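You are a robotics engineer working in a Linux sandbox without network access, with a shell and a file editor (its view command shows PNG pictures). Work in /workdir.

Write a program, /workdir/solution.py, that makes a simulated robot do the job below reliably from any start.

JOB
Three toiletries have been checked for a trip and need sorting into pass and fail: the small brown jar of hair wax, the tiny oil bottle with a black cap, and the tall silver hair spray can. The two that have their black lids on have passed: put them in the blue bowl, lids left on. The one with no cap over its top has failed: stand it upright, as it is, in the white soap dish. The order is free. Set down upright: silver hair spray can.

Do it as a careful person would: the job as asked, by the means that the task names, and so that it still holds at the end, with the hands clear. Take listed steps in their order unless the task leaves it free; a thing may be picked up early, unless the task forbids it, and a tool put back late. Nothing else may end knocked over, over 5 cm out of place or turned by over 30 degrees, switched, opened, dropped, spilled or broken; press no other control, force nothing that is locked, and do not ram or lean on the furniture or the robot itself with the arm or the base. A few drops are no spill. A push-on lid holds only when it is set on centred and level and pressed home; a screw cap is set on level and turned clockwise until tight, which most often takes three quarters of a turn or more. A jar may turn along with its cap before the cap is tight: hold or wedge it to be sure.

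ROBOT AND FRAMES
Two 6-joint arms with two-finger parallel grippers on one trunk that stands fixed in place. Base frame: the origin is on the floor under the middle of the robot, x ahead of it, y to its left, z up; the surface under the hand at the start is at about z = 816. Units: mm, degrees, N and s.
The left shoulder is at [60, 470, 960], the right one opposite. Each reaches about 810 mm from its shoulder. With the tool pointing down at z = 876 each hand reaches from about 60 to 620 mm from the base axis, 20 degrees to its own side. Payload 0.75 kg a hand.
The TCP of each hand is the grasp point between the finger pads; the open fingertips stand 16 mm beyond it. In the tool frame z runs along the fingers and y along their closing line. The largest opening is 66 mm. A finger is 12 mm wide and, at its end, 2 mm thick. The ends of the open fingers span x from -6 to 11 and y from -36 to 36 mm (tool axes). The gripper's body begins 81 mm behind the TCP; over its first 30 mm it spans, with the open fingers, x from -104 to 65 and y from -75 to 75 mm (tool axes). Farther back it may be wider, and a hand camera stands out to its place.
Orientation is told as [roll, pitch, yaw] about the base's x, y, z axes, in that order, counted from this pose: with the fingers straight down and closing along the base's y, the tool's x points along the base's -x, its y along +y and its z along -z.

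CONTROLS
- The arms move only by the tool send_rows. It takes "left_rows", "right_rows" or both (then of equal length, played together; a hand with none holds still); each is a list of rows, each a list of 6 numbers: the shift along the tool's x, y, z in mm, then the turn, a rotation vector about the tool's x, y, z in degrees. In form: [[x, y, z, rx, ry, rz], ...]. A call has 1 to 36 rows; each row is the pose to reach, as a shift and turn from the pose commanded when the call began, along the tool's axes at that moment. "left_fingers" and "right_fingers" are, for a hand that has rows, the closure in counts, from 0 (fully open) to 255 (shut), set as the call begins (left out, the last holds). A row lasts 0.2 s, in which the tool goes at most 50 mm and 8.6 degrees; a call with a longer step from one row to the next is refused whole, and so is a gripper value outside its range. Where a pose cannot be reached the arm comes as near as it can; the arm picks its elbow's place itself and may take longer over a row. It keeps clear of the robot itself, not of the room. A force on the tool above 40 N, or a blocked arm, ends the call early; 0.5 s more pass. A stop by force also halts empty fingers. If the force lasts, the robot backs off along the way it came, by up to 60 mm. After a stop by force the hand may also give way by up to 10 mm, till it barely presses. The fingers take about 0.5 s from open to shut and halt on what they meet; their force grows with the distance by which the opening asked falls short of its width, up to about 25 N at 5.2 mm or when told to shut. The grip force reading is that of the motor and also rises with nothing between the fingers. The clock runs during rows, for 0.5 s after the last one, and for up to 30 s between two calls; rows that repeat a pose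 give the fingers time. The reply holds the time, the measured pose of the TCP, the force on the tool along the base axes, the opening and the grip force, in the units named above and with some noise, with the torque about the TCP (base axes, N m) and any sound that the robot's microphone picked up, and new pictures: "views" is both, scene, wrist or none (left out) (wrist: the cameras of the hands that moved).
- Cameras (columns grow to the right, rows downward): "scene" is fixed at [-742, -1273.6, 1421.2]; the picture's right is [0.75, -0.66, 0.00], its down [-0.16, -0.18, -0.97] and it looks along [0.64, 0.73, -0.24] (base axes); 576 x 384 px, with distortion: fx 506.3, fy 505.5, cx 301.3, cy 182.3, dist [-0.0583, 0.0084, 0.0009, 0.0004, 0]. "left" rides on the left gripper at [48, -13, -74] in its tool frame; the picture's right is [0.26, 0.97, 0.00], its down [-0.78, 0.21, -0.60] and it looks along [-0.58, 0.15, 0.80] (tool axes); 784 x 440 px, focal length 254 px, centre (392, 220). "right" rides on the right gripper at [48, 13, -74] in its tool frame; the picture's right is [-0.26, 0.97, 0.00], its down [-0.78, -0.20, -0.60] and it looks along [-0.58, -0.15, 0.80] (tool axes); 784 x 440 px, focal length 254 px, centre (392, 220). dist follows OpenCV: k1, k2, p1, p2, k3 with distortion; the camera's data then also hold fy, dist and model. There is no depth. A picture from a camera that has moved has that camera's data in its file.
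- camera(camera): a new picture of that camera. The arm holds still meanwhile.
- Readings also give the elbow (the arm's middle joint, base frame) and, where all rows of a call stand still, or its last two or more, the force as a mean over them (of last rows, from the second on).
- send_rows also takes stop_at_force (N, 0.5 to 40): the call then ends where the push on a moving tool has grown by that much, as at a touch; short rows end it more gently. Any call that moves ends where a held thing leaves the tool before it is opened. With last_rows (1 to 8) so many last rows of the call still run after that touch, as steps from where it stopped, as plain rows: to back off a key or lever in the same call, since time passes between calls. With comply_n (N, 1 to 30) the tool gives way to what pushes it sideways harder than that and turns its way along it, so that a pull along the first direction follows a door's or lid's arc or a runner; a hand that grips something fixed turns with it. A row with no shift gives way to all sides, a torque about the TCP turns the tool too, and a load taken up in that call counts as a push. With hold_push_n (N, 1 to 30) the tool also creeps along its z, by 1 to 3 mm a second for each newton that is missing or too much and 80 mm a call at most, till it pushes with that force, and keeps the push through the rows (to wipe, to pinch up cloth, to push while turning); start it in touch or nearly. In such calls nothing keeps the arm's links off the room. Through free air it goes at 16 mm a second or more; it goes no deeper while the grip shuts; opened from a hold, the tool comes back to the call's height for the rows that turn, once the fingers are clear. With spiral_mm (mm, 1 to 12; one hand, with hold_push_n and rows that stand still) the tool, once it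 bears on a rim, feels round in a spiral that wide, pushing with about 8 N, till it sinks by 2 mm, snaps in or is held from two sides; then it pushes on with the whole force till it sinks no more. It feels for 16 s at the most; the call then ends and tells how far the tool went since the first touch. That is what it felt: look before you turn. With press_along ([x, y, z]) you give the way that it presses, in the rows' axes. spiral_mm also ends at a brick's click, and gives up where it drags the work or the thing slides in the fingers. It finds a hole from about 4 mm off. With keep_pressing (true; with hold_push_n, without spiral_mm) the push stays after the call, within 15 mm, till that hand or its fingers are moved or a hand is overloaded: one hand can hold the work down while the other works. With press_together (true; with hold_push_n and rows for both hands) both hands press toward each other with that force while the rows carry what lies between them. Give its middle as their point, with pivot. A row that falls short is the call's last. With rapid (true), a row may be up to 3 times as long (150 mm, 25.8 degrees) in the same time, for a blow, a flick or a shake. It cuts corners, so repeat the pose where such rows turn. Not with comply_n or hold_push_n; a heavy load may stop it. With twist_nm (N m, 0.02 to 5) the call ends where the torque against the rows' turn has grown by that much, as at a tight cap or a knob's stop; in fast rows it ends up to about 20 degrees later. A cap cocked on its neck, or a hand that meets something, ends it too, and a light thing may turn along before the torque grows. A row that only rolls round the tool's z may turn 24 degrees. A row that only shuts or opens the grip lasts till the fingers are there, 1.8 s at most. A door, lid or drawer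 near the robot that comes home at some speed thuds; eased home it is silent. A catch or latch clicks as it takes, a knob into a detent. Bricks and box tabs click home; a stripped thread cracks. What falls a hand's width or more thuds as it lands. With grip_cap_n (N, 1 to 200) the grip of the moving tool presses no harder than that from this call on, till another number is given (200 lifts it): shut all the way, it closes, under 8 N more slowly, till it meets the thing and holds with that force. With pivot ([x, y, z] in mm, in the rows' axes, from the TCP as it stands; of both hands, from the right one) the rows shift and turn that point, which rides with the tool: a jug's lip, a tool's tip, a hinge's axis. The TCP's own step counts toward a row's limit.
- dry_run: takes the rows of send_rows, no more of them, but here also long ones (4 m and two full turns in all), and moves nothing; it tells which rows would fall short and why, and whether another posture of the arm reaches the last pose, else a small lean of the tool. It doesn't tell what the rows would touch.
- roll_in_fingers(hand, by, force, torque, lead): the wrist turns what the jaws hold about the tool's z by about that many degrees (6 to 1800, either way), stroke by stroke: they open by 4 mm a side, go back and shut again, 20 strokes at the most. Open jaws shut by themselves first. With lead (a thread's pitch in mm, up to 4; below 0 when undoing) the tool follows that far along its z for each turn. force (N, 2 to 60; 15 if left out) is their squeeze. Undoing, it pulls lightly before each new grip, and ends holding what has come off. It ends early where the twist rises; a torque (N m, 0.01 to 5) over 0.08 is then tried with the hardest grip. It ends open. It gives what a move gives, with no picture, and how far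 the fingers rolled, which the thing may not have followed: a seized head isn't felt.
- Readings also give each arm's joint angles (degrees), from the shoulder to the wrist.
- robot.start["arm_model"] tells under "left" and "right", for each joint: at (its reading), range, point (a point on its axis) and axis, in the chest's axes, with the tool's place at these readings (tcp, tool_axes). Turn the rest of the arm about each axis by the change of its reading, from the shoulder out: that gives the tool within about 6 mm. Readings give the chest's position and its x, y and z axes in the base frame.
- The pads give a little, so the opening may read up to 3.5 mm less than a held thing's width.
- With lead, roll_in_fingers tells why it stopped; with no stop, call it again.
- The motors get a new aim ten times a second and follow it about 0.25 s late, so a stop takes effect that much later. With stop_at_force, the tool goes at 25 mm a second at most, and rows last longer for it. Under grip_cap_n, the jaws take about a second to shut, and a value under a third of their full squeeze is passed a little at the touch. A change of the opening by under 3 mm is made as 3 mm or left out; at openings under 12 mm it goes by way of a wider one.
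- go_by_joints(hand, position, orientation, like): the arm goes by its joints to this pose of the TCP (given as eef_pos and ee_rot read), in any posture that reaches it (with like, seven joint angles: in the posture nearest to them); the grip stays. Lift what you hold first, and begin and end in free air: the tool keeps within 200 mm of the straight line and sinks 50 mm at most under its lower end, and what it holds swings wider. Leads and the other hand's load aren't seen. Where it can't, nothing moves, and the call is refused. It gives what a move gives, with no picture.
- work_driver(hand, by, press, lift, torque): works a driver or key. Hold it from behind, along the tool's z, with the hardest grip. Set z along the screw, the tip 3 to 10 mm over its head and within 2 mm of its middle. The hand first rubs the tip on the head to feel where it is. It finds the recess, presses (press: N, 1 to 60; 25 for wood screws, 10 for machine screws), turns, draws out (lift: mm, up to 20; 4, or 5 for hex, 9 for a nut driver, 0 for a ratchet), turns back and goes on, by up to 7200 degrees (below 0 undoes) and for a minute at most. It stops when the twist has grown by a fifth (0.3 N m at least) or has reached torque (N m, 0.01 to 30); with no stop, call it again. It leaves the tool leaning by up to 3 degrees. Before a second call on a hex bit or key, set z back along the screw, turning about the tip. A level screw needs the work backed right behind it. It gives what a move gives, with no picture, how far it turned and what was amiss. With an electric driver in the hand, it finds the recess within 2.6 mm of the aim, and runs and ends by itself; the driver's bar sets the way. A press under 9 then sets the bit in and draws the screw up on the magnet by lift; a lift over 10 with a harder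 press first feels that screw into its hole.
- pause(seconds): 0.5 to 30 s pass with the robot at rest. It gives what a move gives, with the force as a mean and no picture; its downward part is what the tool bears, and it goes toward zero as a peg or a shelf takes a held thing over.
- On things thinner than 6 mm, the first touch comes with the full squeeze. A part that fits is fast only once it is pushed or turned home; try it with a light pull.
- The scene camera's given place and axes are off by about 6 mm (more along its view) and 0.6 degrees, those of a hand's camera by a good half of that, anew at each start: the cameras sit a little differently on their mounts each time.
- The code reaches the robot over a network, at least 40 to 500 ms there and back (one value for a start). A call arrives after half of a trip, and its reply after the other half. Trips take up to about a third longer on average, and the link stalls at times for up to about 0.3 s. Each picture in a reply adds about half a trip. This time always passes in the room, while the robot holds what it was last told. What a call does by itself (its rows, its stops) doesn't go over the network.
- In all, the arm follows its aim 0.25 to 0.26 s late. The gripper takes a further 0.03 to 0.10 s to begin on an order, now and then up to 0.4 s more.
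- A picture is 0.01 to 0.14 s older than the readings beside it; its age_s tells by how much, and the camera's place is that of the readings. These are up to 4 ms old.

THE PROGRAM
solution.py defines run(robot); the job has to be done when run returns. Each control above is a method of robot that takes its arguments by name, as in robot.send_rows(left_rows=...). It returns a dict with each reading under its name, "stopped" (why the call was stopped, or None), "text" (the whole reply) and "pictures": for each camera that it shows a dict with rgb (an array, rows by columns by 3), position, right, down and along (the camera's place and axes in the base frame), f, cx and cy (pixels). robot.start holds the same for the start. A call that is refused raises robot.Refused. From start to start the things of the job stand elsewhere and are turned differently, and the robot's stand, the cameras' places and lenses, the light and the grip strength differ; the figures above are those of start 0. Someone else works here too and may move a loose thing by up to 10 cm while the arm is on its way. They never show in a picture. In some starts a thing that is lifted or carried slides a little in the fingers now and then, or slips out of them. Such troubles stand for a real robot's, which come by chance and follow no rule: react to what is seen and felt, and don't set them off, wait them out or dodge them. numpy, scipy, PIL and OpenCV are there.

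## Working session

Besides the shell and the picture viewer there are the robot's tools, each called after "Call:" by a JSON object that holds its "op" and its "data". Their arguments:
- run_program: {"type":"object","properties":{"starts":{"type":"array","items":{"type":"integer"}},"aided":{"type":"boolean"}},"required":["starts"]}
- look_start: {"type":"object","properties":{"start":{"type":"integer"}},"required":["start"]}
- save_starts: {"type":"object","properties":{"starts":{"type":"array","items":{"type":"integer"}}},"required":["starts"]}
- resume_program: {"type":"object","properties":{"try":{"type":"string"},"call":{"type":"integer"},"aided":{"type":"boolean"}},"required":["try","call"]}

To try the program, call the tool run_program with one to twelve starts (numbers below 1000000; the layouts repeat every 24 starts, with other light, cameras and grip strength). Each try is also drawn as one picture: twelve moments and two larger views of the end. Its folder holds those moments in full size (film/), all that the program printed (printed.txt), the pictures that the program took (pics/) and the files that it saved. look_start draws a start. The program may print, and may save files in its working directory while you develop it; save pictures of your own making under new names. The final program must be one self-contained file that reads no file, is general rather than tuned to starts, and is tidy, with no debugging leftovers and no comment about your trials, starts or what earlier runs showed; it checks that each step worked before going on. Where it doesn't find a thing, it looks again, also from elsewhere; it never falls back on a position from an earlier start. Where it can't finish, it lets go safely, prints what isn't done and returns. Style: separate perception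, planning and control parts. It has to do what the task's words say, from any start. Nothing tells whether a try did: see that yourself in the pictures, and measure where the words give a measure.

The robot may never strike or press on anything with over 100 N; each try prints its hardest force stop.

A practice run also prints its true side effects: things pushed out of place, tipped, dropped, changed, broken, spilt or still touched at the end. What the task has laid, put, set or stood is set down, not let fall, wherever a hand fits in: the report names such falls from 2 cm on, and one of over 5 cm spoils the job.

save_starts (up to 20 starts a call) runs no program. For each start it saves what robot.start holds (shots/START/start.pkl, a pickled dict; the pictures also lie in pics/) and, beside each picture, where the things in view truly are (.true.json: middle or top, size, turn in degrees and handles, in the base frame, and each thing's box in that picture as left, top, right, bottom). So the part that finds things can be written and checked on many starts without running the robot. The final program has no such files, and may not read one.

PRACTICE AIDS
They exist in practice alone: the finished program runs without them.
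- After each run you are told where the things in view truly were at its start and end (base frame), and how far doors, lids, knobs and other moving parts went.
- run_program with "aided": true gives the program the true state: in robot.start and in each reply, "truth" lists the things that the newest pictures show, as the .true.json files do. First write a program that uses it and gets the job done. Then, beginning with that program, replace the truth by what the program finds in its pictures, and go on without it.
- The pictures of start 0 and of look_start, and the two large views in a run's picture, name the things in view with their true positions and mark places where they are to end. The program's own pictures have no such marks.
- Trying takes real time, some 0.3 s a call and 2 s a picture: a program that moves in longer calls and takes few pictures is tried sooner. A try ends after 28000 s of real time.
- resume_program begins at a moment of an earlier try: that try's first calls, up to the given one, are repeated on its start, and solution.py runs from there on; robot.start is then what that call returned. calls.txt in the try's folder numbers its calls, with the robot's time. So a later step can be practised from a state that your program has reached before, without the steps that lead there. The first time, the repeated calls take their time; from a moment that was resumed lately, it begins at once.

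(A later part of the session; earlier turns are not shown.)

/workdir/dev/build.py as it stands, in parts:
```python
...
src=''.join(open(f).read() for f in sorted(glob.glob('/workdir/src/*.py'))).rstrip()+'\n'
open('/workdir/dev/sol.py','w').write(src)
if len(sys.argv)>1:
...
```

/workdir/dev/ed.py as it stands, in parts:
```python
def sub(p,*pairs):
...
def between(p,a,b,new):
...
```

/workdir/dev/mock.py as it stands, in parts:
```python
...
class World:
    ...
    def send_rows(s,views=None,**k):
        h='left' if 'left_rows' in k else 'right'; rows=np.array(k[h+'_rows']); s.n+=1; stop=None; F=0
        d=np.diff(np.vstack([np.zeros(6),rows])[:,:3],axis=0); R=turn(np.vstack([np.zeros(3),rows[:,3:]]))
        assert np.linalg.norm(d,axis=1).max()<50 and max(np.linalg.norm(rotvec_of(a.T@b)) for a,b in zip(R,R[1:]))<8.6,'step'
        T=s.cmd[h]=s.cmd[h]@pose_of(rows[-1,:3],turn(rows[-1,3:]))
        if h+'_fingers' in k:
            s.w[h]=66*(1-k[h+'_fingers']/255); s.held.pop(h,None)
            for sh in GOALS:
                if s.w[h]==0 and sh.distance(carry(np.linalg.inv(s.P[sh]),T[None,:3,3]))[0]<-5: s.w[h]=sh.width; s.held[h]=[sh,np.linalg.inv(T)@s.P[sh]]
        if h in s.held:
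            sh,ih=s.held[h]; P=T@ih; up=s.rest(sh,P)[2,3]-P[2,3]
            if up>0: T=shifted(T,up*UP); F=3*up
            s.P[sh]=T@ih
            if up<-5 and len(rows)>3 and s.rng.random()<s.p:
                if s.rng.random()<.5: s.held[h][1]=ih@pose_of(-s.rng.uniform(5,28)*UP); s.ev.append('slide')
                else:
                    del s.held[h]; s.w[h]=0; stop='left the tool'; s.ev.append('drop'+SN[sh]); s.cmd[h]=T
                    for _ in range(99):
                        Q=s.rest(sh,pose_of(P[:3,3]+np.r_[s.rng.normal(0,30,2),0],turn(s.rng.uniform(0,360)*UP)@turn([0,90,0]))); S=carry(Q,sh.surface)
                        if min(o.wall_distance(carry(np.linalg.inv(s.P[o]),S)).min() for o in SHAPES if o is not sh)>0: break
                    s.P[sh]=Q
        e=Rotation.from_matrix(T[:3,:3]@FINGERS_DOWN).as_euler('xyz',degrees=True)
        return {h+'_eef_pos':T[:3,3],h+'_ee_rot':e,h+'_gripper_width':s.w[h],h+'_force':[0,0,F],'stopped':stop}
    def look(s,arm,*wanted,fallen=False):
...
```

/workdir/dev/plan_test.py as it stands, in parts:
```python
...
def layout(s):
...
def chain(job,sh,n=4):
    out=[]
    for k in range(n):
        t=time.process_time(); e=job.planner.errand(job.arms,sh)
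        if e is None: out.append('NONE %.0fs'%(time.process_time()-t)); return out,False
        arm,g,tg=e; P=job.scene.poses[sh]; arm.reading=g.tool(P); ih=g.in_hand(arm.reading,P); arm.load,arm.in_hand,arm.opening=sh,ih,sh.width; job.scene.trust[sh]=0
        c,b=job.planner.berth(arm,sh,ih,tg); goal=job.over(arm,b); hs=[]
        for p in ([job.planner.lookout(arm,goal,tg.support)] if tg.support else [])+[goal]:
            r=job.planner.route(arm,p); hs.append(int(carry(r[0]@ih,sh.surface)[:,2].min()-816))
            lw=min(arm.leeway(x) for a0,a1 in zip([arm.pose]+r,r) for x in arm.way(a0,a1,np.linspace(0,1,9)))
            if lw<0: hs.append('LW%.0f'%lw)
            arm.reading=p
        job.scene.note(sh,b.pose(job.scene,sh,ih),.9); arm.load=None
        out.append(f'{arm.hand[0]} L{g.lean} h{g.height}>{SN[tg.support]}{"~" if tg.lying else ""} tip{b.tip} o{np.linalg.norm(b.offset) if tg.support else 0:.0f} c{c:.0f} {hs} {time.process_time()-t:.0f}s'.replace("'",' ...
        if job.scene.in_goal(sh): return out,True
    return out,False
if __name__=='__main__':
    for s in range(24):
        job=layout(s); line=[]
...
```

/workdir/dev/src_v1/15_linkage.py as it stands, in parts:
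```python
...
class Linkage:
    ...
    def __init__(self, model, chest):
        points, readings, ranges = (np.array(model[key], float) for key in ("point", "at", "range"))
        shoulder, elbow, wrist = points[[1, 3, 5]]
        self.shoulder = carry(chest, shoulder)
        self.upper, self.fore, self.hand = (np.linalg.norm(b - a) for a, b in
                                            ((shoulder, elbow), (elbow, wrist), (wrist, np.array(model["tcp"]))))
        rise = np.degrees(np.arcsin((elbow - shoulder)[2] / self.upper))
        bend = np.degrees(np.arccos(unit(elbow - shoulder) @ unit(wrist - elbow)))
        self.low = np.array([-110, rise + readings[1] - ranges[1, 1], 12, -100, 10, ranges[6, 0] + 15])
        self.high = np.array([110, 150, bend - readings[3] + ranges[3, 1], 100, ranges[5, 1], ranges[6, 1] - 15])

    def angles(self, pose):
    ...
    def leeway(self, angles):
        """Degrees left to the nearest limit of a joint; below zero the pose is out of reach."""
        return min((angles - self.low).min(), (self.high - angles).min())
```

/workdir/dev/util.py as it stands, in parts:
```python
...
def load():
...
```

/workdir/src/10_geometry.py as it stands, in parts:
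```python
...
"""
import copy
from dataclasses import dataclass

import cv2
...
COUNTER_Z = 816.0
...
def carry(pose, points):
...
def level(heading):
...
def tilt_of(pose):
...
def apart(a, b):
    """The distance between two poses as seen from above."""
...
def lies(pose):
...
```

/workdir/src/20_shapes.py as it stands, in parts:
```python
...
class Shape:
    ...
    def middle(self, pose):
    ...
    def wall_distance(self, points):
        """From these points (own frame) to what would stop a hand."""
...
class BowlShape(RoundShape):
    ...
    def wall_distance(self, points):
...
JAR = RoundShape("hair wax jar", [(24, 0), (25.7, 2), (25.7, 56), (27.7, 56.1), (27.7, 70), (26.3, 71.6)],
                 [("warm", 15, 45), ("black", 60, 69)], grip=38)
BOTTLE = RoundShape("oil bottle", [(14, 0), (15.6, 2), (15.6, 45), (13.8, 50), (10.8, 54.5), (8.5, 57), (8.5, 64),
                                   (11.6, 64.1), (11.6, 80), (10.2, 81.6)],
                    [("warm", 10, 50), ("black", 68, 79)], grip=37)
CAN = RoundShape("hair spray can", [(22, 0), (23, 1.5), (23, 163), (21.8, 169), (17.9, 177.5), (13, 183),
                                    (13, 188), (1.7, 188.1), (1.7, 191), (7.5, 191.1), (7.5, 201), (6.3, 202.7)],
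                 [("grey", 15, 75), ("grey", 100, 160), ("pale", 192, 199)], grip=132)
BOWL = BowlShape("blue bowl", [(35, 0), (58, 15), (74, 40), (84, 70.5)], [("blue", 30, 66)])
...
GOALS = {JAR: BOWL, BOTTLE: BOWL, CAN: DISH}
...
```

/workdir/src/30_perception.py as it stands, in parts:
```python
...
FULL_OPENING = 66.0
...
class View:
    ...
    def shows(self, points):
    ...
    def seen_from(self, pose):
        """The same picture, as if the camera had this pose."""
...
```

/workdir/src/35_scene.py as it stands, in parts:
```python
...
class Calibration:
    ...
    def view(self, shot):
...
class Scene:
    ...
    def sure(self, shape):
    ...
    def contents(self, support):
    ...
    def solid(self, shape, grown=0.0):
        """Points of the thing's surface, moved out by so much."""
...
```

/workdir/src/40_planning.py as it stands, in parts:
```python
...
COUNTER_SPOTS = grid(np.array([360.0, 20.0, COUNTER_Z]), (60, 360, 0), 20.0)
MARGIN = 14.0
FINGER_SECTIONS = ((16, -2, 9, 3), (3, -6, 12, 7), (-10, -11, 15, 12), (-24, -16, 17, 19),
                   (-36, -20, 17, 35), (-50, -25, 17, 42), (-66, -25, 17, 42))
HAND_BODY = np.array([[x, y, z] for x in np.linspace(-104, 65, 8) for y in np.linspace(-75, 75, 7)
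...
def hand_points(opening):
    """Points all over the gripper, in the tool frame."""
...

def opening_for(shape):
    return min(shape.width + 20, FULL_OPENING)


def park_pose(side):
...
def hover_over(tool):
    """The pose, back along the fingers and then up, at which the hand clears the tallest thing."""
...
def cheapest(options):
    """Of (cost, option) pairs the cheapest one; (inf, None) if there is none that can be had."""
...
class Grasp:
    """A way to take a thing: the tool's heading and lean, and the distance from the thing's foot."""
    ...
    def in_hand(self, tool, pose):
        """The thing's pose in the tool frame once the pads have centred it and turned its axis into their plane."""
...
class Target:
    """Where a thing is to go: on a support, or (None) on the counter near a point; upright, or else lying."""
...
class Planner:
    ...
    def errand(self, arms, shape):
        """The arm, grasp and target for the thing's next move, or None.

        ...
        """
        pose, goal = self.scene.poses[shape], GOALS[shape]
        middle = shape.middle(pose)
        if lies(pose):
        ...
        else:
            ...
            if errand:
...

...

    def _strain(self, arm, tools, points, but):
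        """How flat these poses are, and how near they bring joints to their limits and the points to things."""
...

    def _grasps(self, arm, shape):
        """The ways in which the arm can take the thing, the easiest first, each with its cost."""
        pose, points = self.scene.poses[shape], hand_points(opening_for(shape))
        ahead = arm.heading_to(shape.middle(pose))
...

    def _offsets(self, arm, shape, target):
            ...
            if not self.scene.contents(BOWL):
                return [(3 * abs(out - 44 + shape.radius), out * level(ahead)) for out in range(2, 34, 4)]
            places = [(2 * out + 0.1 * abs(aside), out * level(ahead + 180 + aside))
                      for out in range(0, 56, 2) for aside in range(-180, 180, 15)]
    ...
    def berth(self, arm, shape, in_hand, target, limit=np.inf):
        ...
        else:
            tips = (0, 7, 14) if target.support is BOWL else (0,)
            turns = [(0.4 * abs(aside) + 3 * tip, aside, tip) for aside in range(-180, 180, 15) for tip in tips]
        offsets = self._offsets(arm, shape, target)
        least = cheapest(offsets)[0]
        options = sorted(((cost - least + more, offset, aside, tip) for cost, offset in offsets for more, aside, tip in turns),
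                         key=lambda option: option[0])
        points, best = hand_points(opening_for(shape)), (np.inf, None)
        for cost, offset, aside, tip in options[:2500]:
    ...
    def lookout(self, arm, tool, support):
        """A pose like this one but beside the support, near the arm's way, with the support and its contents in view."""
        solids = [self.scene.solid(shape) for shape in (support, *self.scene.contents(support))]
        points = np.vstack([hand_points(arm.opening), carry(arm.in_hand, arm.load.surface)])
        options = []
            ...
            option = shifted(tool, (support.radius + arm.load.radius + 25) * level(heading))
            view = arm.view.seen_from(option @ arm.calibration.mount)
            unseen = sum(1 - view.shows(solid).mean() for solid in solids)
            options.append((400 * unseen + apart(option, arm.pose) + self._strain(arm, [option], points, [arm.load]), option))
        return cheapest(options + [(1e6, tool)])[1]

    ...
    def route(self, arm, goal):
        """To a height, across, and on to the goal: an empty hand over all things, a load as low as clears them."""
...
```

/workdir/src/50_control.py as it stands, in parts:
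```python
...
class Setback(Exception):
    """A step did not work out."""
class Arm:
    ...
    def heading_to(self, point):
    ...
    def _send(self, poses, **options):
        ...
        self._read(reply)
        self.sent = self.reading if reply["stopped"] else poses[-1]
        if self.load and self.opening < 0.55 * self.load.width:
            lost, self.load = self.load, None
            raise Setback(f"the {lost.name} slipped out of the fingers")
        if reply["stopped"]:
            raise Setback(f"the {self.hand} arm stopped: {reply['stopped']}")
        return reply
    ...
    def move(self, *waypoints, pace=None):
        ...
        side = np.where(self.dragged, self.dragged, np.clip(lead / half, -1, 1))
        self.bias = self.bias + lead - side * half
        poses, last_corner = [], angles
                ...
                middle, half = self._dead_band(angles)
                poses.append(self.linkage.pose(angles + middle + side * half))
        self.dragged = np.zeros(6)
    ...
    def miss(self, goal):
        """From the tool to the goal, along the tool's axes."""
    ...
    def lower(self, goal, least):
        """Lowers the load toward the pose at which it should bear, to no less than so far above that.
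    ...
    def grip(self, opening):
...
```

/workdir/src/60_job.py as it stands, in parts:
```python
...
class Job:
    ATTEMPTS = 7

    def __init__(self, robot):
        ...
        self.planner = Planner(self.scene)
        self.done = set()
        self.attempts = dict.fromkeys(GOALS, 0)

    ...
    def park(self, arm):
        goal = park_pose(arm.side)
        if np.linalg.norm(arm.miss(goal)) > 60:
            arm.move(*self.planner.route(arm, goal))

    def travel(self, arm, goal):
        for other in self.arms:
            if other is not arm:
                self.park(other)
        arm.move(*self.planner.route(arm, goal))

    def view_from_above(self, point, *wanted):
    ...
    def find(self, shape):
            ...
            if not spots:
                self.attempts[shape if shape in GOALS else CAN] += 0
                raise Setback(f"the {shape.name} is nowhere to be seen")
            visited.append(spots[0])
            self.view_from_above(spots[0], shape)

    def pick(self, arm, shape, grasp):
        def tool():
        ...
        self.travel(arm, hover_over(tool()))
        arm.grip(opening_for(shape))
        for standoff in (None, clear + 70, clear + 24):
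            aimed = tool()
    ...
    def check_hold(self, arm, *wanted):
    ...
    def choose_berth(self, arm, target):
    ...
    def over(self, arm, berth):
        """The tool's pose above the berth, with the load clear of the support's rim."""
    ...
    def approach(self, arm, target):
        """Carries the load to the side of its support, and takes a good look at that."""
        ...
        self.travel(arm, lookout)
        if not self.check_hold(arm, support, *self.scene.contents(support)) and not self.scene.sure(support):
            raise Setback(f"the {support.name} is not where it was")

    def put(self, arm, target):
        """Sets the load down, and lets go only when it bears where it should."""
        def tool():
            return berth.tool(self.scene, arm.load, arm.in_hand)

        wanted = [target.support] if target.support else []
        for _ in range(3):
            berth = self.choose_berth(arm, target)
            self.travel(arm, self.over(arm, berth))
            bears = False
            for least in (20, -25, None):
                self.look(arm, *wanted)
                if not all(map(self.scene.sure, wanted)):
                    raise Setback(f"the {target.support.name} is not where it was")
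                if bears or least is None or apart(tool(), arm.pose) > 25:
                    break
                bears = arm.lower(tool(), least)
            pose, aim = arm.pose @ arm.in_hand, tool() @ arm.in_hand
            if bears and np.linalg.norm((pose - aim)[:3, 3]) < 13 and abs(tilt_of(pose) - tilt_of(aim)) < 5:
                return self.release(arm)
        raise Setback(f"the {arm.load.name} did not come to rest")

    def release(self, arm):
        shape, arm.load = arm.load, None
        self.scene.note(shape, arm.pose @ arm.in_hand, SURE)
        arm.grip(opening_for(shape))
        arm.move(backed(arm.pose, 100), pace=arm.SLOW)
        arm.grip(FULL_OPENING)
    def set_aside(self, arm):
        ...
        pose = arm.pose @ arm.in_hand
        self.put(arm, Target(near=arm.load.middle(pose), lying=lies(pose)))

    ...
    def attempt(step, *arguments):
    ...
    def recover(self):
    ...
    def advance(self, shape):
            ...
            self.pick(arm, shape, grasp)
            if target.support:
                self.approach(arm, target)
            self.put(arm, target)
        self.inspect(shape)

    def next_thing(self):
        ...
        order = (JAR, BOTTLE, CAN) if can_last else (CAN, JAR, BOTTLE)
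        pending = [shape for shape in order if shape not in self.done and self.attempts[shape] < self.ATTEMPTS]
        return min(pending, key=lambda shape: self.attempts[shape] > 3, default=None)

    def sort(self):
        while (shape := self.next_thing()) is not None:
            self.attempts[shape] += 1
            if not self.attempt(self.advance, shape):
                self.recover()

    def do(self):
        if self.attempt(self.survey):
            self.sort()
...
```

```bash
cd /workdir; cp -r src dev/src_v2; cat > /tmp/e.py <<'E'
import sys; sys.path.insert(0,'/workdir/dev')
from ed import *
sub('src/15_linkage.py',
('ranges[1, 1], 12, -100','ranges[1, 1], 9, -100'),
('''        """Degrees left to the nearest limit of a joint; below zero the pose is out of reach."""
        return min((angles - self.low).min(), (self.high - angles).min())
''','''        """Degrees left to the nearest limit of a joint. The elbow's count for less: a stretched arm feels poorly."""
        return min(((angles - self.low) * [1, 1, 0.35, 1, 1, 1]).min(), (self.high - angles).min())

    def within_limits(self, angles):
        """The nearest angles that the arm can take; an overstretched arm draws in toward the shoulder."""
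        short = max(0, self.low[2] + 1.5 - angles[2])
        return np.clip(angles + short * np.array([0, 0.5, 1, 0, -0.5, 0]), self.low + 1.5, self.high - 1.5)
'''))
sub('src/50_control.py',
('''        self.sent = self.reading if reply["stopped"] else poses[-1]
''','''        trouble = reply["stopped"] or ("a pose was out of reach" if "out of reach" in reply["text"] else None)
        self.sent = self.reading if trouble else poses[-1]
'''),
('''        if reply["stopped"]:
            raise Setback(f"the {self.hand} arm stopped: {reply['stopped']}")''','''        if trouble:
            raise Setback(f"the {self.hand} arm stopped: {trouble}")'''),
('self.bias = self.bias + lead - side * half','self.bias = np.clip(self.bias + lead - side * half, -2.5, 2.5)'),
('poses.append(self.linkage.pose(angles + middle + side * half))','poses.append(self.linkage.pose(self.linkage.within_limits(angles + middle + side * half)))'),
)
sub('src/40_planning.py',
('''            tips = (0, 7, 14) if target.support is BOWL else (0,)
            turns = [(0.4 * abs(aside) + 3 * tip, aside, tip) for aside in range(-180, 180, 15) for tip in tips]
''','''            tips = (0, 7, 14) if target.support is BOWL else (0,)
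            asides = range(-90, 91, 15) if target.support else range(-180, 180, 15)
            turns = [(0.4 * abs(aside) + 3 * tip, aside, tip) for aside in asides for tip in tips]
'''),
('abs(out - 44 + shape.radius), out * level(ahead)) for out in range(2, 34, 4)]','abs(out - 47 + shape.radius), out * level(ahead)) for out in range(3, 34, 4)]'),
('''with the support and its contents in view."""
        solids = [self.scene.solid(shape) for shape in (support, *self.scene.contents(support))]
''','''with the support in view."""
'''),
('''            view = arm.view.seen_from(option @ arm.calibration.mount)
            unseen = sum(1 - view.shows(solid).mean() for solid in solids)
''','''            unseen = 1 - arm.view.seen_from(option @ arm.calibration.mount).shows(self.scene.solid(support)).mean()
'''))
sub('src/60_job.py',
('ATTEMPTS = 7','ATTEMPTS = 10'),
('        self.done = set()\n','        self.done, self.lost = set(), set()\n'),
('''        goal = park_pose(arm.side)
        if np.linalg.norm(arm.miss(goal)) > 60:
            arm.move(*self.planner.route(arm, goal))

    def travel(self, arm, goal):
        for other in self.arms:
            if other is not arm:
                self.park(other)
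        arm.move(*self.planner.route(arm, goal))
''','''        if np.linalg.norm(arm.miss(park_pose(arm.side))) > 60:
            self.go(arm, park_pose(arm.side))

    def go(self, arm, goal):
        arm.move(*self.planner.route(arm, goal))
        if np.linalg.norm(arm.miss(goal)) > 45:
            raise Setback(f"the {arm.hand} arm did not get where it was sent")

    def travel(self, arm, goal):
        for other in self.arms:
            if other is not arm:
                self.park(other)
        self.go(arm, goal)
'''),
('''                self.attempts[shape if shape in GOALS else CAN] += 0
''','''                self.lost.add(shape)
'''),
('''            self.view_from_above(spots[0], shape)
''','''            self.view_from_above(spots[0], shape)
        self.lost.discard(shape)
'''),
('self.check_hold(arm, support, *self.scene.contents(support))','self.check_hold(arm, support)'),
('''        self.put(arm, Target(near=arm.load.middle(pose), lying=lies(pose)))''','''        self.deliver(arm, Target(near=arm.load.middle(pose), lying=lies(pose)))'''),
('''            if target.support:
                self.approach(arm, target)
            self.put(arm, target)
''','''            self.deliver(arm, target)
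'''),
('''        pending = [shape for shape in order if shape not in self.done and self.attempts[shape] < self.ATTEMPTS]
''','''        missing = {shape for shape in self.lost if not self.scene.sure(shape)}
        pending = [shape for shape in order if shape not in self.done and self.attempts[shape] < self.ATTEMPTS
                   and not missing & {shape, GOALS[shape]}]
'''),
('''            self.attempts[shape] += 1
            if not self.attempt(self.advance, shape):
                self.recover()
''','''            if not self.attempt(self.advance, shape):
                self.recover()
                self.done -= set(self.scene.contents(GOALS[shape]))
            self.attempts[shape] += shape not in self.done
'''))
between('src/60_job.py','    def put(self','    def release(','''    def put(self, arm, target):
        """Lowers the load onto its place; tells whether it bears there as it should."""
        def tool():
            return berth.tool(self.scene, arm.load, arm.in_hand)

        berth, wanted = self.choose_berth(arm, target), [target.support] if target.support else []
        self.travel(arm, self.over(arm, berth))
        self.look(arm, *wanted)
        for least in (20, -25):
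            if not all(map(self.scene.sure, wanted)) or apart(tool(), arm.pose) > 25:
                return False
            bears = arm.lower(tool(), least)
            self.look(arm)
            if bears:
                pose, aim = arm.pose @ arm.in_hand, tool() @ arm.in_hand
                return np.linalg.norm((pose - aim)[:3, 3]) < 13 and abs(tilt_of(pose) - tilt_of(aim)) < 5
        return False

    def deliver(self, arm, target):
        for _ in range(2):
            if target.support:
                self.approach(arm, target)
            if self.put(arm, target):
                return self.release(arm)
        raise Setback(f"the {arm.load.name} did not come to rest")

''')
sub('dev/plan_test.py',
("        c,b=job.planner.berth(arm,sh,ih,tg); goal=job.over(arm,b); hs=[]","        c,b=job.planner.berth(arm,sh,ih,tg); goal=job.over(arm,b); hs=['b']+[int(arm.linkage.angles(x)[2]) for x in (hover_over(arm.reading),arm.reading,goal)]+['h']"))
sub('dev/mock.py',("'stopped':stop}","'stopped':stop,'text':''}"))
E
python3 /tmp/e.py; python3 dev/build.py logwrap.py; cd dev; time python3 plan_test.py | sed 's/, / /g; s/ tip0//g; s/ [0-9]*s\b//g' | cut -c1-230
```

```text
0 can: l L24 h132>dish o0 c0 [b 48 50 84 h 14 39] ; jar: r L12 h38>bowl o19 c0 [b 78 94 101 h 24 88] ; bot: r L6 h37>bowl o32 c21 [b 50 73 107 h 47 91]
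1 can: l L12 h132>dish o0 c0 [b 71 86 110 h 14 39] ; jar: r L12 h38>bowl o19 c0 [b 40 56 86 h 24 88] ; bot: r L18 h37>bowl o30 c40 [b 33 40 102 h 51 94]
2 can: l L12 h132>dish o0 c0 [b 69 84 104 h 14 39] ; jar: r L18 h38>bowl o19 c4 [b 38 45 90 h 29 88] ; bot: r L24 h37>bowl o32 c47 [b 28 21 107 h 15 91]
3 can: l L12 h132>dish o0 c0 [b 103 122 95 h 14 39] ; jar: r L18 h38>bowl o19 c4 [b 37 44 80 h 41 88] ; bot: l L12 h37>bowl o54 c77 [b 90 107 50 h 15 88]
4 can: l L12 h132>dish o0 c0 [b 72 87 99 h 15 39] ; jar: r L12 h38>bowl o19 c0 [b 51 66 79 h 30 88] ; bot: r L12 h37>bowl o32 c30 [b 31 49 92 h 39 91]
5 can: l L12 h132>dish o0 c0 [b 57 72 86 h 15 39] ; jar: r L12 h38>bowl o19 c0 [b 35 52 79 h 24 88] ; bot: r L18 h37>bowl o32 c40 [b 32 39 97 h 27 91]
6 can: l L12 h132>dish o0 c0 [b 62 77 89 h 15 38] ; jar: r L12 h38>bowl o19 c0 [b 33 50 90 h 36 88] ; bot: r L24 h37>bowl o32 c47 [b 46 44 112 h 24 91]
7 can: l L12 h132>dish o0 c0 [b 72 87 110 h 15 38] ; jar: r L12 h38>bowl o19 c0 [b 38 54 79 h 45 88] ; bot: r L18 h37>bowl o30 c40 [b 31 38 97 h 45 94]
8 can: l L18 h132>dish o0 c0 [b 50 59 111 h 15 39] ; jar: r L12 h38>bowl o19 c0 [b 55 69 94 h 33 88] ; bot: r L12 h37>bowl o32 c30 [b 35 52 105 h 32 91]
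9 can: l L12 h132>dish o0 c0 [b 80 95 105 h 14 39] ; jar: r L12 h38>bowl o19 c0 [b 43 58 84 h 23 88] ; bot: r L18 h37>bowl o30 c40 [b 37 44 101 h 57 94]
10 can: l L12 h132>dish o0 c0 [b 59 74 90 h 14 38] ; jar: r L12 h38>bowl o19 c0 [b 50 65 100 h 24 88] ; bot: r L18 h37>bowl o32 c40 [b 46 53 115 h 36 91]
11 can: l L12 h132>dish o0 c0 [b 85 101 106 h 15 38] ; jar: r L12 h38>bowl o19 c0 [b 42 58 84 h 23 88] ; bot: r L18 h37>bowl o30 c40 [b 37 44 101 h 38 91]
12 can: l L12 h132>dish o0 c0 [b 60 75 103 h 15 39] ; jar: r L12 h38>bowl o19 c0 [b 52 67 76 h 24 88] ; bot: r L18 h37>bowl o30 c40 [b 46 53 94 h 54 94]
13 can: l L12 h132>dish o0 c0 [b 87 104 108 h 14 38] ; jar: r L12 h38>bowl o19 c0 [b 41 57 94 h 23 88] ; bot: r L18 h37>bowl o32 c40 [b 35 42 110 h 17 91]
14 can: l L12 h132>dish o0 c0 [b 66 81 86 h 15 39] ; jar: r L12 h38>bowl o19 c0 [b 34 51 81 h 36 88] ; bot: r L24 h37>bowl o32 c47 [b 47 45 104 h 21 91]
15 can: l L12 h132>dish o0 c0 [b 41 58 110 h 14 38] ; jar: r L12 h38>bowl o19 c0 [b 67 82 92 h 26 88] ; bot: r L12 h37>bowl o32 c30 [b 54 69 103 h 41 91]
16 can: l L12 h132>dish o0 c0 [b 54 69 112 h 15 39] ; jar: r L12 h38>bowl o19 c0 [b 68 83 96 h 23 88] ; bot: r L12 h37>bowl o32 c31 [b 50 65 107 h 30 91]
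17 can: l L12 h132>dish o0 c0 [b 83 98 76 h 15 38] ; jar: r L12 h38>bowl o19 c0 [b 46 61 96 h 24 88] ; bot: r L18 h37>bowl o32 c40 [b 41 48 112 h 30 91]
18 can: l L12 h132>dish o0 c0 [b 74 88 118 h 15 39] ; jar: r L12 h38>bowl o19 c0 [b 47 62 100 h 24 88] ; bot: r L18 h37>bowl o32 c40 [b 42 49 115 h 17 91]
19 jar: r L12 h38>bowl o19 c0 [b 55 70 93 h 27 88] ; bot: r L12 h37>bowl o32 c30 [b 35 52 105 h 29 91] ; can: l L12 h132>dish o0 c0 [b 69 83 102 h 14 39]
20 can: l L12 h132>dish o0 c0 [b 42 58 104 h 15 39] ; jar: r L12 h38>bowl o19 c0 [b 78 94 98 h 24 88] ; bot: r L6 h37>bowl o32 c21 [b 50 73 105 h 47 91]
21 can: l L12 h132>dish o0 c0 [b 41 57 87 h 15 38] ; jar: r L12 h38>bowl o19 c0 [b 57 72 94 h 24 88] ; bot: r L12 h37>bowl o32 c30 [b 44 60 106 h 45 91]
22 can: l L12 h132>dish o0 c0 [b 45 61 95 h 15 39] ; jar: r L12 h38>bowl o19 c0 [b 66 81 97 h 24 88] ; bot: r L12 h37>bowl o32 c31 [b 48 63 108 h 33 91]
23 can: l L12 h132>dish o0 c0 [b 48 64 83 h 15 39] ; jar: r L12 h38>bowl o19 c0 [b 58 73 88 h 24 88] ; bot: r L12 h37>bowl o32 c30 [b 39 56 100 h 30 91]
real	4m53.715s
user	4m50.374s
sys	0m0.203s
```

```bash
cd /workdir; cat > /tmp/e.py <<'E'
import sys; sys.path.insert(0,'/workdir/dev')
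from ed import *
sub('src/40_planning.py',
('''def opening_for(shape):
    return min(shape.width + 20, FULL_OPENING)
''','''def opening_to_take(shape):
    return min(shape.width + 20, FULL_OPENING)


def opening_to_leave(shape):
    return min(1.45 * shape.width, FULL_OPENING)
'''),
('pose, points = self.scene.poses[shape], hand_points(opening_for(shape))','pose, points = self.scene.poses[shape], hand_points(opening_to_take(shape))'),
('points, best = hand_points(opening_for(shape)), (np.inf, None)','points, best = hand_points(opening_to_leave(shape)), (np.inf, None)'),
('places = [(2 * out + 0.1 * abs(aside),','places = [(2 * out + 15 * max(0, out - 38) + 0.1 * abs(aside),'))
between('src/40_planning.py','        pose, goal = self.scene.poses[shape], GOALS[shape]\n','    def _strain(','''        pose, goal = self.scene.poses[shape], self.scene.poses[GOALS[shape]]
        middle = shape.middle(pose)
        if lies(pose):
            handy = np.array([350, np.clip(middle[1], -150, 150), COUNTER_Z])
            targets = [(0, Target(near=middle)), (LAST_RESORT, Target(near=handy, lying=True))]
        else:
            detour = 150 if apart(pose, goal) > 200 else LAST_RESORT
            targets = [(0, Target(GOALS[shape])), (detour, Target(near=(middle + goal[:3, 3]) / 2))]
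        grasps, best = {arm: self._grasps(arm, shape) for arm in arms}, (np.inf, None)
        for (detour, target), arm in itertools.product(targets, arms):
            tried = set()
            for cost, grasp in grasps[arm]:
                kind, cost = (grasp.lean, lies(pose) and grasp.heading), cost + detour
                if cost < best[0] and kind not in tried:
                    tried.add(kind)
                    cost += self.berth(arm, shape, grasp.in_hand(grasp.tool(pose), pose), target, best[0] - cost)[0]
                    best = cheapest([best, (cost, (arm, grasp, target))])
        return best[1]

''')
sub('src/40_planning.py',('MARGIN = 14.0\n','MARGIN = 14.0\nLAST_RESORT = 1e4\n'),('options + [(1e6, tool)]','options + [(LAST_RESORT, tool)]'))
sub('src/10_geometry.py',('import copy\n','import copy\nimport itertools\n'))
sub('src/60_job.py',('''        arm.grip(opening_for(shape))
        for standoff''','''        arm.grip(opening_to_take(shape))
        for standoff'''),('''        arm.grip(opening_for(shape))
        arm.move(backed''','''        arm.grip(opening_to_leave(shape))
        arm.move(backed'''))
sub('dev/plan_test.py',('for s in range(24):','for s in map(int,sys.argv[1:]) if sys.argv[1:] else range(24):'))
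E
python3 /tmp/e.py; python3 dev/build.py logwrap.py; cd dev; time python3 plan_test.py 1 2 3 6 14 | sed 's/, / /g; s/ tip0//g' | cut -c1-260
```

```text
1 can: l L12 h132>dish o0 c0 [b 71 86 110 h 14 39] 0s ; jar: r L12 h38>bowl o19 c0 [b 40 56 86 h 24 88] 1s ; bot: r L18 h37>bowl o32 c39 [b 33 40 103 h 54 91] 10s
2 can: l L12 h132>dish o0 c0 [b 69 84 104 h 14 39] 0s ; jar: r L18 h38>bowl o19 c4 [b 38 45 90 h 29 88] 1s ; bot: r L24 h37>bowl o32 c49 [b 28 21 106 h 36 91] 16s
3 can: l L12 h132>dish o0 c0 [b 103 122 95 h 14 39] 0s ; jar: r L18 h38>bowl o19 c4 [b 37 44 80 h 41 88] 1s ; bot: r L24 h37>bowl o32 c49 [b 27 19 98 h 30 91] 22s
6 can: l L12 h132>dish o0 c0 [b 62 77 89 h 15 38] 0s ; jar: r L12 h38>bowl o19 c0 [b 33 50 90 h 36 88] 1s ; bot: r L24 h37>bowl o32 c49 [b 46 44 111 h 51 91] 16s
14 can: l L12 h132>dish o0 c0 [b 66 81 86 h 15 39] 0s ; jar: r L12 h38>bowl o19 c0 [b 34 51 81 h 36 88] 2s ; bot: r L24 h37>bowl o32 c49 [b 47 45 104 h 45 91] 16s
real	1m31.283s
user	1m30.142s
sys	0m0.120s
```

```bash
cd /workdir/dev; cat > /tmp/f.py <<'E'
import sys; sys.path.insert(0,'/workdir/dev')
from plan_test import *
job=layout(6); chain(job,CAN); chain(job,JAR); arm=job.arms[1]
for lean in (6,12,18,24,30):
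    g=Grasp(70,lean,37); P=job.scene.poses[BOTTLE]; ih=g.in_hand(g.tool(P),P)
    t=time.time(); c,b=job.planner.berth(arm,BOTTLE,ih,Target(BOWL)); 
    if b is None: print(lean,None); continue
    tool=b.tool(job.scene,BOTTLE,ih); pts=hand_points(opening_to_leave(BOTTLE))
    print(lean,round(c),b.offset,b.heading-arm.heading_to(tool[:3,3]),b.tip,'%.1fs'%(time.time()-t))
    for sh in (JAR,BOWL):
        d=sh.wall_distance(carry(np.linalg.inv(job.scene.poses[sh])@tool,pts)); print('   ',sh.name,round(d.min(),1),pts[d.argmin()])
E
python3 /tmp/f.py
```

```text
6 21 [-19.6 -25.3   0. ] 0.0 0 0.2s
    hair wax jar 13.1 [-20.  -22.6 -36. ]
    blue bowl 10.6 [ 17.  -57.6 -36. ]
12 28 [-18.4 -23.7   0. ] 0.0 0 0.4s
    hair wax jar 14.7 [-16.  -22.6 -24. ]
    blue bowl 7.1 [ 17.   57.6 -36. ]
18 39 [-12.4 -29.5   0. ] 0.0 0 0.7s
    hair wax jar 14.0 [-16.   22.6 -24. ]
    blue bowl 5.5 [ 17.  -41.6 -24. ]
24 49 [-12.4 -29.5   0. ] 0.0 0 1.1s
    hair wax jar 13.6 [-2.  22.6 16. ]
    blue bowl 3.5 [ 17.  -41.6 -24. ]
30 64 [-19.6 -25.3   0. ] 0.0 7 1.8s
    hair wax jar 19.2 [ -2.  -22.6  16. ]
    blue bowl 4.2 [ 17.   57.6 -36. ]
```

```bash
cd /workdir/dev; (timeout 500 python3 mock.py 0 3 0.08 > /tmp/m1.txt 2>&1 &) ; timeout 500 python3 mock.py 3 6 0.08 > /tmp/m2.txt 2>&1; sleep 20; cat /tmp/m1.txt /tmp/m2.txt | cut -c1-330
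```

```text
0 3 106 13s ['slide'] oil bottle has slid in fingers. 
3 3 150 29s ['dropjar', 'dropjar', 'slide'] hair wax jar slipped out of fingers. hair wax jar slipped out of fingers. 
4 3 84 10s [] 
5 3 81 14s [] 
```

Call:
{"op": "run_program", "data": {"starts": [3,9,10,12,14,19], "aided": true}}

```text
start 3: the program ran to its end; ended at 316 s after 158 calls; force stops 1, the hardest at 40 N; side effects: none; picture: runs/011_start3/film.png
truly, at the start (base frame, mm): hair wax tin middle [330.0, 81.0, 850.0], turned -90.0 degrees; small plastic bowl middle [323.0, -80.0, 852.0], turned -73.0 degrees; oil dropper bottle middle [290.0, 161.0, 856.0], turned -90.0 degrees; hair spray can middle [275.0, 314.0, 910.0], turned -120.0 degrees; soap dish top [420.0, 351.0, 826.0], turned -2.0 degrees; spray button middle [275.0, 314.0, 1013.0], slid to -0.0 (shut 0.0, open 3.0); toothbrush middle [530.0, -500.0, 824.0], turned -95.0 degrees; soap dish middle [420.0, 351.0, 828.0], turned -2.0 degrees; toothbrush middle [600.0, -490.0, 824.0], turned -86.0 degrees; lid middle [290.0, 161.0, 890.0], turned -90.0 degrees; wax tin lid middle [330.0, 81.0, 880.0], turned -90.0 degrees; comb middle [540.0, -750.0, 818.0], turned -83.0 degrees; tumbler middle [730.0, -420.0, 862.0], turned -90.0 degrees; sponge middle [580.0, 520.0, 832.0]; bar of soap middle [650.0, -710.0, 831.0], turned -102.0 degrees; pumice stone middle [440.0, 91.0, 833.0], turned -90.0 degrees
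truly, at the end (base frame, mm): hair wax tin middle [332.0, -67.0, 857.0], turned -100.0 degrees; small plastic bowl middle [324.0, -79.0, 852.0], turned -73.0 degrees; oil dropper bottle middle [309.0, -102.0, 864.0], turned -119.0 degrees; hair spray can middle [419.0, 350.0, 919.0], turned -106.0 degrees; soap dish top [420.0, 351.0, 826.0], turned -2.0 degrees; spray button middle [419.0, 350.0, 1022.0], slid to -0.0 (shut 0.0, open 3.0); soap dish middle [420.0, 351.0, 828.0], turned -2.0 degrees; lid middle [310.0, -103.0, 898.0], turned -119.0 degrees; toothbrush middle [530.0, -500.0, 824.0], turned -95.0 degrees; wax tin lid middle [332.0, -67.0, 887.0], turned -100.0 degrees; sponge middle [580.0, 520.0, 832.0]
truly, parts that move: spray button slides from 0 (shut) to 3 (open) mm: -0 at the start, -0 to -0 on the way, -0 at the end; top toiletry drawer slides from 0 (shut) to 400 (open) mm: 0 at the start, 0 to 0 on the way, 0 at the end; soap pump slides from 0 (shut) to 15 (open) mm: -0 at the start, -0 to -0 on the way, -0 at the end; left cupboard door turns from 0 (shut) to 95 (open) degrees: 0 at the start, 0 to 0 on the way, 0 at the end; right cupboard door turns from 0 (shut) to 95 (open) degrees: 0 at the start, 0 to 0 on the way, 0 at the end
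Setback: the right arm stopped: stopped in row 8 (right hand): the force on the tool passed its limit at 40 N (the readings are from after the stop); the commanded pose is now the measured one.
Done: the hair wax jar in the blue bowl.
Done: the oil bottle in the blue bowl.
Done: the hair spray can in the soap dish.

start 9: the program ran to its end; ended at 230 s after 124 calls; force stops 0; side effects: none; picture: runs/011_start9/film.png
truly, at the start (base frame, mm): hair wax tin middle [330.0, 19.0, 850.0], turned -90.0 degrees; small plastic bowl middle [384.0, -181.0, 852.0], turned -89.0 degrees; oil dropper bottle middle [290.0, 99.0, 856.0], turned -90.0 degrees; hair spray can middle [375.0, 219.0, 910.0], turned 102.0 degrees; soap dish top [370.0, 352.0, 826.0], turned -60.0 degrees; spray button middle [375.0, 219.0, 1013.0], slid to -0.0 (shut 0.0, open 3.0); wax tin lid middle [330.0, 19.0, 880.0], turned -90.0 degrees; lid middle [290.0, 99.0, 890.0], turned -90.0 degrees; pumice stone middle [440.0, 29.0, 833.0], turned -90.0 degrees; soap dish middle [370.0, 352.0, 828.0], turned -60.0 degrees
truly, at the end (base frame, mm): hair wax tin middle [396.0, -171.0, 857.0], turned -111.0 degrees; small plastic bowl middle [385.0, -181.0, 852.0], turned -88.0 degrees; oil dropper bottle middle [364.0, -197.0, 863.0], turned -123.0 degrees; hair spray can middle [371.0, 353.0, 919.0], turned 119.0 degrees; soap dish top [370.0, 352.0, 826.0], turned -60.0 degrees; spray button middle [371.0, 353.0, 1022.0], slid to -0.0 (shut 0.0, open 3.0); soap dish middle [370.0, 352.0, 828.0], turned -60.0 degrees; lid middle [363.0, -196.0, 898.0], turned -123.0 degrees; wax tin lid middle [396.0, -171.0, 887.0], turned -111.0 degrees; toothbrush middle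 [530.0, -550.0, 824.0], turned -95.0 degrees; sponge middle [580.0, 470.0, 832.0]; nail brush middle [580.0, 580.0, 833.0], turned -5.0 degrees
truly, parts that move: spray button slides from 0 (shut) to 3 (open) mm: -0 at the start, -0 to -0 on the way, -0 at the end; drain stopper slides from 0 (shut) to 11 (open) mm: -0 at the start, -0 to -0 on the way, -0 at the end; right cupboard door turns from 0 (shut) to 95 (open) degrees: 0 at the start, 0 to 0 on the way, 0 at the end; left cupboard door turns from 0 (shut) to 95 (open) degrees: 0 at the start, 0 to 0 on the way, 0 at the end
Done: the hair wax jar in the blue bowl.
Done: the oil bottle in the blue bowl.
Done: the hair spray can in the soap dish.

start 10: the program ran to its end; ended at 249 s after 123 calls; force stops 0; side effects: none; picture: runs/011_start10/film.png
truly, at the start (base frame, mm): hair wax tin middle [330.0, -3.0, 850.0], turned -90.0 degrees; small plastic bowl middle [327.0, -221.0, 852.0], turned -80.0 degrees; oil dropper bottle middle [290.0, 77.0, 856.0], turned -90.0 degrees; hair spray can middle [408.0, 130.0, 910.0], turned 63.0 degrees; soap dish top [416.0, 277.0, 826.0], turned 147.0 degrees; spray button middle [408.0, 130.0, 1013.0], slid to -0.0 (shut 0.0, open 3.0); wax tin lid middle [330.0, -3.0, 880.0], turned -90.0 degrees; lid middle [290.0, 77.0, 890.0], turned -90.0 degrees; pumice stone middle [440.0, 7.0, 833.0], turned -90.0 degrees; soap dish middle [416.0, 277.0, 828.0], turned 147.0 degrees
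truly, at the end (base frame, mm): hair wax tin middle [335.0, -214.0, 857.0], turned -109.0 degrees; small plastic bowl middle [327.0, -221.0, 852.0], turned -80.0 degrees; oil dropper bottle middle [304.0, -241.0, 867.0], turned -117.0 degrees; hair spray can middle [416.0, 277.0, 919.0], turned 79.0 degrees; spray button middle [416.0, 277.0, 1022.0], slid to -0.0 (shut 0.0, open 3.0); lid middle [304.0, -241.0, 901.0], turned -117.0 degrees; wax tin lid middle [335.0, -214.0, 887.0], turned -109.0 degrees; soap dish middle [416.0, 277.0, 828.0], turned 147.0 degrees; toothbrush middle [530.0, -550.0, 824.0], turned -95.0 degrees; sponge middle [580.0, 470.0, 832.0]; nail brush middle [580.0, 580.0, 833.0], turned -5.0 degrees; toothbrush middle [600.0, -540.0, 824.0], turned -86.0 degrees
truly, parts that move: spray button slides from 0 (shut) to 3 (open) mm: -0 at the start, -0 to -0 on the way, -0 at the end; soap pump slides from 0 (shut) to 15 (open) mm: -0 at the start, -0 to -0 on the way, -0 at the end; right cupboard door turns from 0 (shut) to 95 (open) degrees: 0 at the start, 0 to 0 on the way, 0 at the end; left cupboard door turns from 0 (shut) to 95 (open) degrees: 0 at the start, 0 to 0 on the way, 0 at the end
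Done: the hair wax jar in the blue bowl.
Done: the oil bottle in the blue bowl.
Done: the hair spray can in the soap dish.

start 12: the program ran to its end; ended at 259 s after 128 calls; force stops 0; side effects: none; picture: runs/011_start12/film.png
truly, at the start (base frame, mm): hair wax tin middle [294.0, 10.0, 850.0], turned -90.0 degrees; small plastic bowl middle [413.0, -173.0, 852.0], turned -76.0 degrees; oil dropper bottle middle [254.0, 90.0, 856.0], turned -90.0 degrees; hair spray can middle [416.0, 147.0, 910.0], turned 38.0 degrees; soap dish top [329.0, 264.0, 826.0], turned -28.0 degrees; spray button middle [416.0, 147.0, 1013.0], slid to -0.0 (shut 0.0, open 3.0); wax tin lid middle [294.0, 10.0, 880.0], turned -90.0 degrees; soap dish middle [329.0, 264.0, 828.0], turned -28.0 degrees; lid middle [254.0, 90.0, 890.0], turned -90.0 degrees; pumice stone middle [404.0, 20.0, 833.0], turned -90.0 degrees; sponge middle [580.0, 520.0, 832.0]
truly, at the end (base frame, mm): hair wax tin middle [424.0, -164.0, 857.0], turned -108.0 degrees; small plastic bowl middle [413.0, -174.0, 852.0], turned -75.0 degrees; oil dropper bottle middle [395.0, -194.0, 864.0], turned -124.0 degrees; hair spray can middle [329.0, 264.0, 919.0], turned 43.0 degrees; soap dish top [329.0, 264.0, 826.0], turned -28.0 degrees; spray button middle [329.0, 264.0, 1022.0], slid to -0.0 (shut 0.0, open 3.0); lid middle [397.0, -195.0, 898.0], turned -124.0 degrees; soap dish middle [329.0, 264.0, 828.0], turned -28.0 degrees; wax tin lid middle [424.0, -164.0, 887.0], turned -108.0 degrees; toothbrush middle [530.0, -500.0, 824.0], turned -95.0 degrees; sponge middle [580.0, 520.0, 832.0]; toothbrush middle [600.0, -490.0, 824.0], turned -86.0 degrees
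truly, parts that move: spray button slides from 0 (shut) to 3 (open) mm: -0 at the start, -0 to -0 on the way, -0 at the end; drain stopper slides from 0 (shut) to 11 (open) mm: -0 at the start, -0 to -0 on the way, -0 at the end; right cupboard door turns from 0 (shut) to 95 (open) degrees: 0 at the start, 0 to 0 on the way, 0 at the end; left cupboard door turns from 0 (shut) to 95 (open) degrees: 0 at the start, 0 to 0 on the way, 0 at the end
Done: the hair wax jar in the blue bowl.
Done: the oil bottle in the blue bowl.
Done: the hair spray can in the soap dish.

start 14: the program ran to its end; ended at 246 s after 127 calls; force stops 0; side effects: none; picture: runs/011_start14/film.png
truly, at the start (base frame, mm): hair wax tin middle [330.0, 39.0, 850.0], turned -90.0 degrees; small plastic bowl middle [343.0, -127.0, 852.0], turned -149.0 degrees; oil dropper bottle middle [290.0, 119.0, 856.0], turned -90.0 degrees; hair spray can middle [419.0, 182.0, 910.0], turned 154.0 degrees; soap dish top [443.0, 298.0, 826.0], turned 8.0 degrees; spray button middle [419.0, 182.0, 1013.0], slid to -0.0 (shut 0.0, open 3.0); wax tin lid middle [330.0, 39.0, 880.0], turned -90.0 degrees; lid middle [290.0, 119.0, 890.0], turned -90.0 degrees; soap dish middle [443.0, 298.0, 829.0], turned 8.0 degrees; pumice stone middle [440.0, 49.0, 833.0], turned -90.0 degrees; sponge middle [580.0, 470.0, 832.0]; scrubbing brush middle [740.0, 523.0, 858.0], turned -85.0 degrees; soap pump middle [832.0, 274.0, 959.0], slid to -0.0 (shut 0.0, open 15.0)
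truly, at the end (base frame, mm): hair wax tin middle [352.0, -117.0, 857.0], turned -100.0 degrees; small plastic bowl middle [343.0, -128.0, 852.0], turned -149.0 degrees; oil dropper bottle middle [329.0, -152.0, 864.0], turned -113.0 degrees; hair spray can middle [442.0, 300.0, 920.0], turned 168.0 degrees; soap dish top [443.0, 298.0, 826.0], turned 8.0 degrees; spray button middle [441.0, 301.0, 1023.0], slid to -0.0 (shut 0.0, open 3.0); lid middle [332.0, -154.0, 898.0], turned -113.0 degrees; soap dish middle [443.0, 298.0, 828.0], turned 8.0 degrees; wax tin lid middle [352.0, -117.0, 887.0], turned -100.0 degrees; toothbrush middle [530.0, -550.0, 824.0], turned -95.0 degrees; sponge middle [580.0, 470.0, 832.0]; nail brush middle [580.0, 580.0, 833.0], turned -5.0 degrees; toothbrush middle [600.0, -540.0, 824.0], turned -86.0 degrees
truly, parts that move: spray button slides from 0 (shut) to 3 (open) mm: -0 at the start, -0 to -0 on the way, -0 at the end; soap pump slides from 0 (shut) to 15 (open) mm: -0 at the start, -0 to -0 on the way, -0 at the end; left cupboard door turns from 0 (shut) to 95 (open) degrees: 0 at the start, 0 to 0 on the way, 0 at the end; right cupboard door turns from 0 (shut) to 95 (open) degrees: 0 at the start, 0 to 0 on the way, 0 at the end
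Done: the hair wax jar in the blue bowl.
Done: the oil bottle in the blue bowl.
Done: the hair spray can in the soap dish.

start 19: the program ran to its end; ended at 394 s after 149 calls; force stops 0; side effects: none; picture: runs/011_start19/film.png
truly, at the start (base frame, mm): hair wax tin middle [365.0, -40.0, 850.0], turned -90.0 degrees; small plastic bowl middle [362.0, -216.0, 852.0], turned -166.0 degrees; oil dropper bottle middle [325.0, 40.0, 856.0], turned -90.0 degrees; hair spray can middle [447.0, 239.0, 910.0], turned 133.0 degrees; soap dish top [292.0, 216.0, 826.0], turned 30.0 degrees; spray button middle [447.0, 239.0, 1013.0], slid to -0.0 (shut 0.0, open 3.0); wax tin lid middle [365.0, -40.0, 880.0], turned -90.0 degrees; lid middle [325.0, 40.0, 890.0], turned -90.0 degrees; pumice stone middle [475.0, -30.0, 833.0], turned -90.0 degrees; soap dish middle [292.0, 216.0, 828.0], turned 30.0 degrees
truly, at the end (base frame, mm): hair wax tin middle [373.0, -208.0, 857.0], turned -123.0 degrees; small plastic bowl middle [365.0, -214.0, 852.0], turned -166.0 degrees; oil dropper bottle middle [343.0, -112.0, 832.0], turned -60.0 degrees; hair spray can middle [293.0, 217.0, 919.0], turned 117.0 degrees; soap dish top [292.0, 216.0, 826.0], turned 30.0 degrees; spray button middle [293.0, 217.0, 1022.0], slid to -0.0 (shut 0.0, open 3.0); wax tin lid middle [373.0, -208.0, 887.0], turned -123.0 degrees; soap dish middle [292.0, 216.0, 828.0], turned 30.0 degrees; toothbrush middle [530.0, -550.0, 824.0], turned -95.0 degrees; sponge middle [580.0, 470.0, 832.0]; nail brush middle [580.0, 580.0, 833.0], turned -5.0 degrees; lid middle [373.0, -95.0, 832.0], turned -60.0 degrees
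truly, parts that move: spray button slides from 0 (shut) to 3 (open) mm: -0 at the start, -0 to -0 on the way, -0 at the end; drain stopper slides from 0 (shut) to 11 (open) mm: -0 at the start, -0 to -0 on the way, -0 at the end; right cupboard door turns from 0 (shut) to 95 (open) degrees: 0 at the start, 0 to 0 on the way, 0 at the end; soap pump slides from 0 (shut) to 15 (open) mm: -0 at the start, -0 to -0 on the way, -0 at the end
Setback: the oil bottle slipped out of the fingers.
Setback: there is no way to take the oil bottle.
Setback: there is no way to take the oil bottle.
Setback: there is no way to take the oil bottle.
Setback: there is no way to take the oil bottle.
Setback: there is no way to take the oil bottle.
Setback: there is no way to take the oil bottle.
Setback: there is no way to take the oil bottle.
Setback: there is no way to take the oil bottle.
Setback: there is no way to take the oil bottle.
Done: the hair wax jar in the blue bowl.
NOT DONE: the oil bottle in the blue bowl.
Done: the hair spray can in the soap dish.
```

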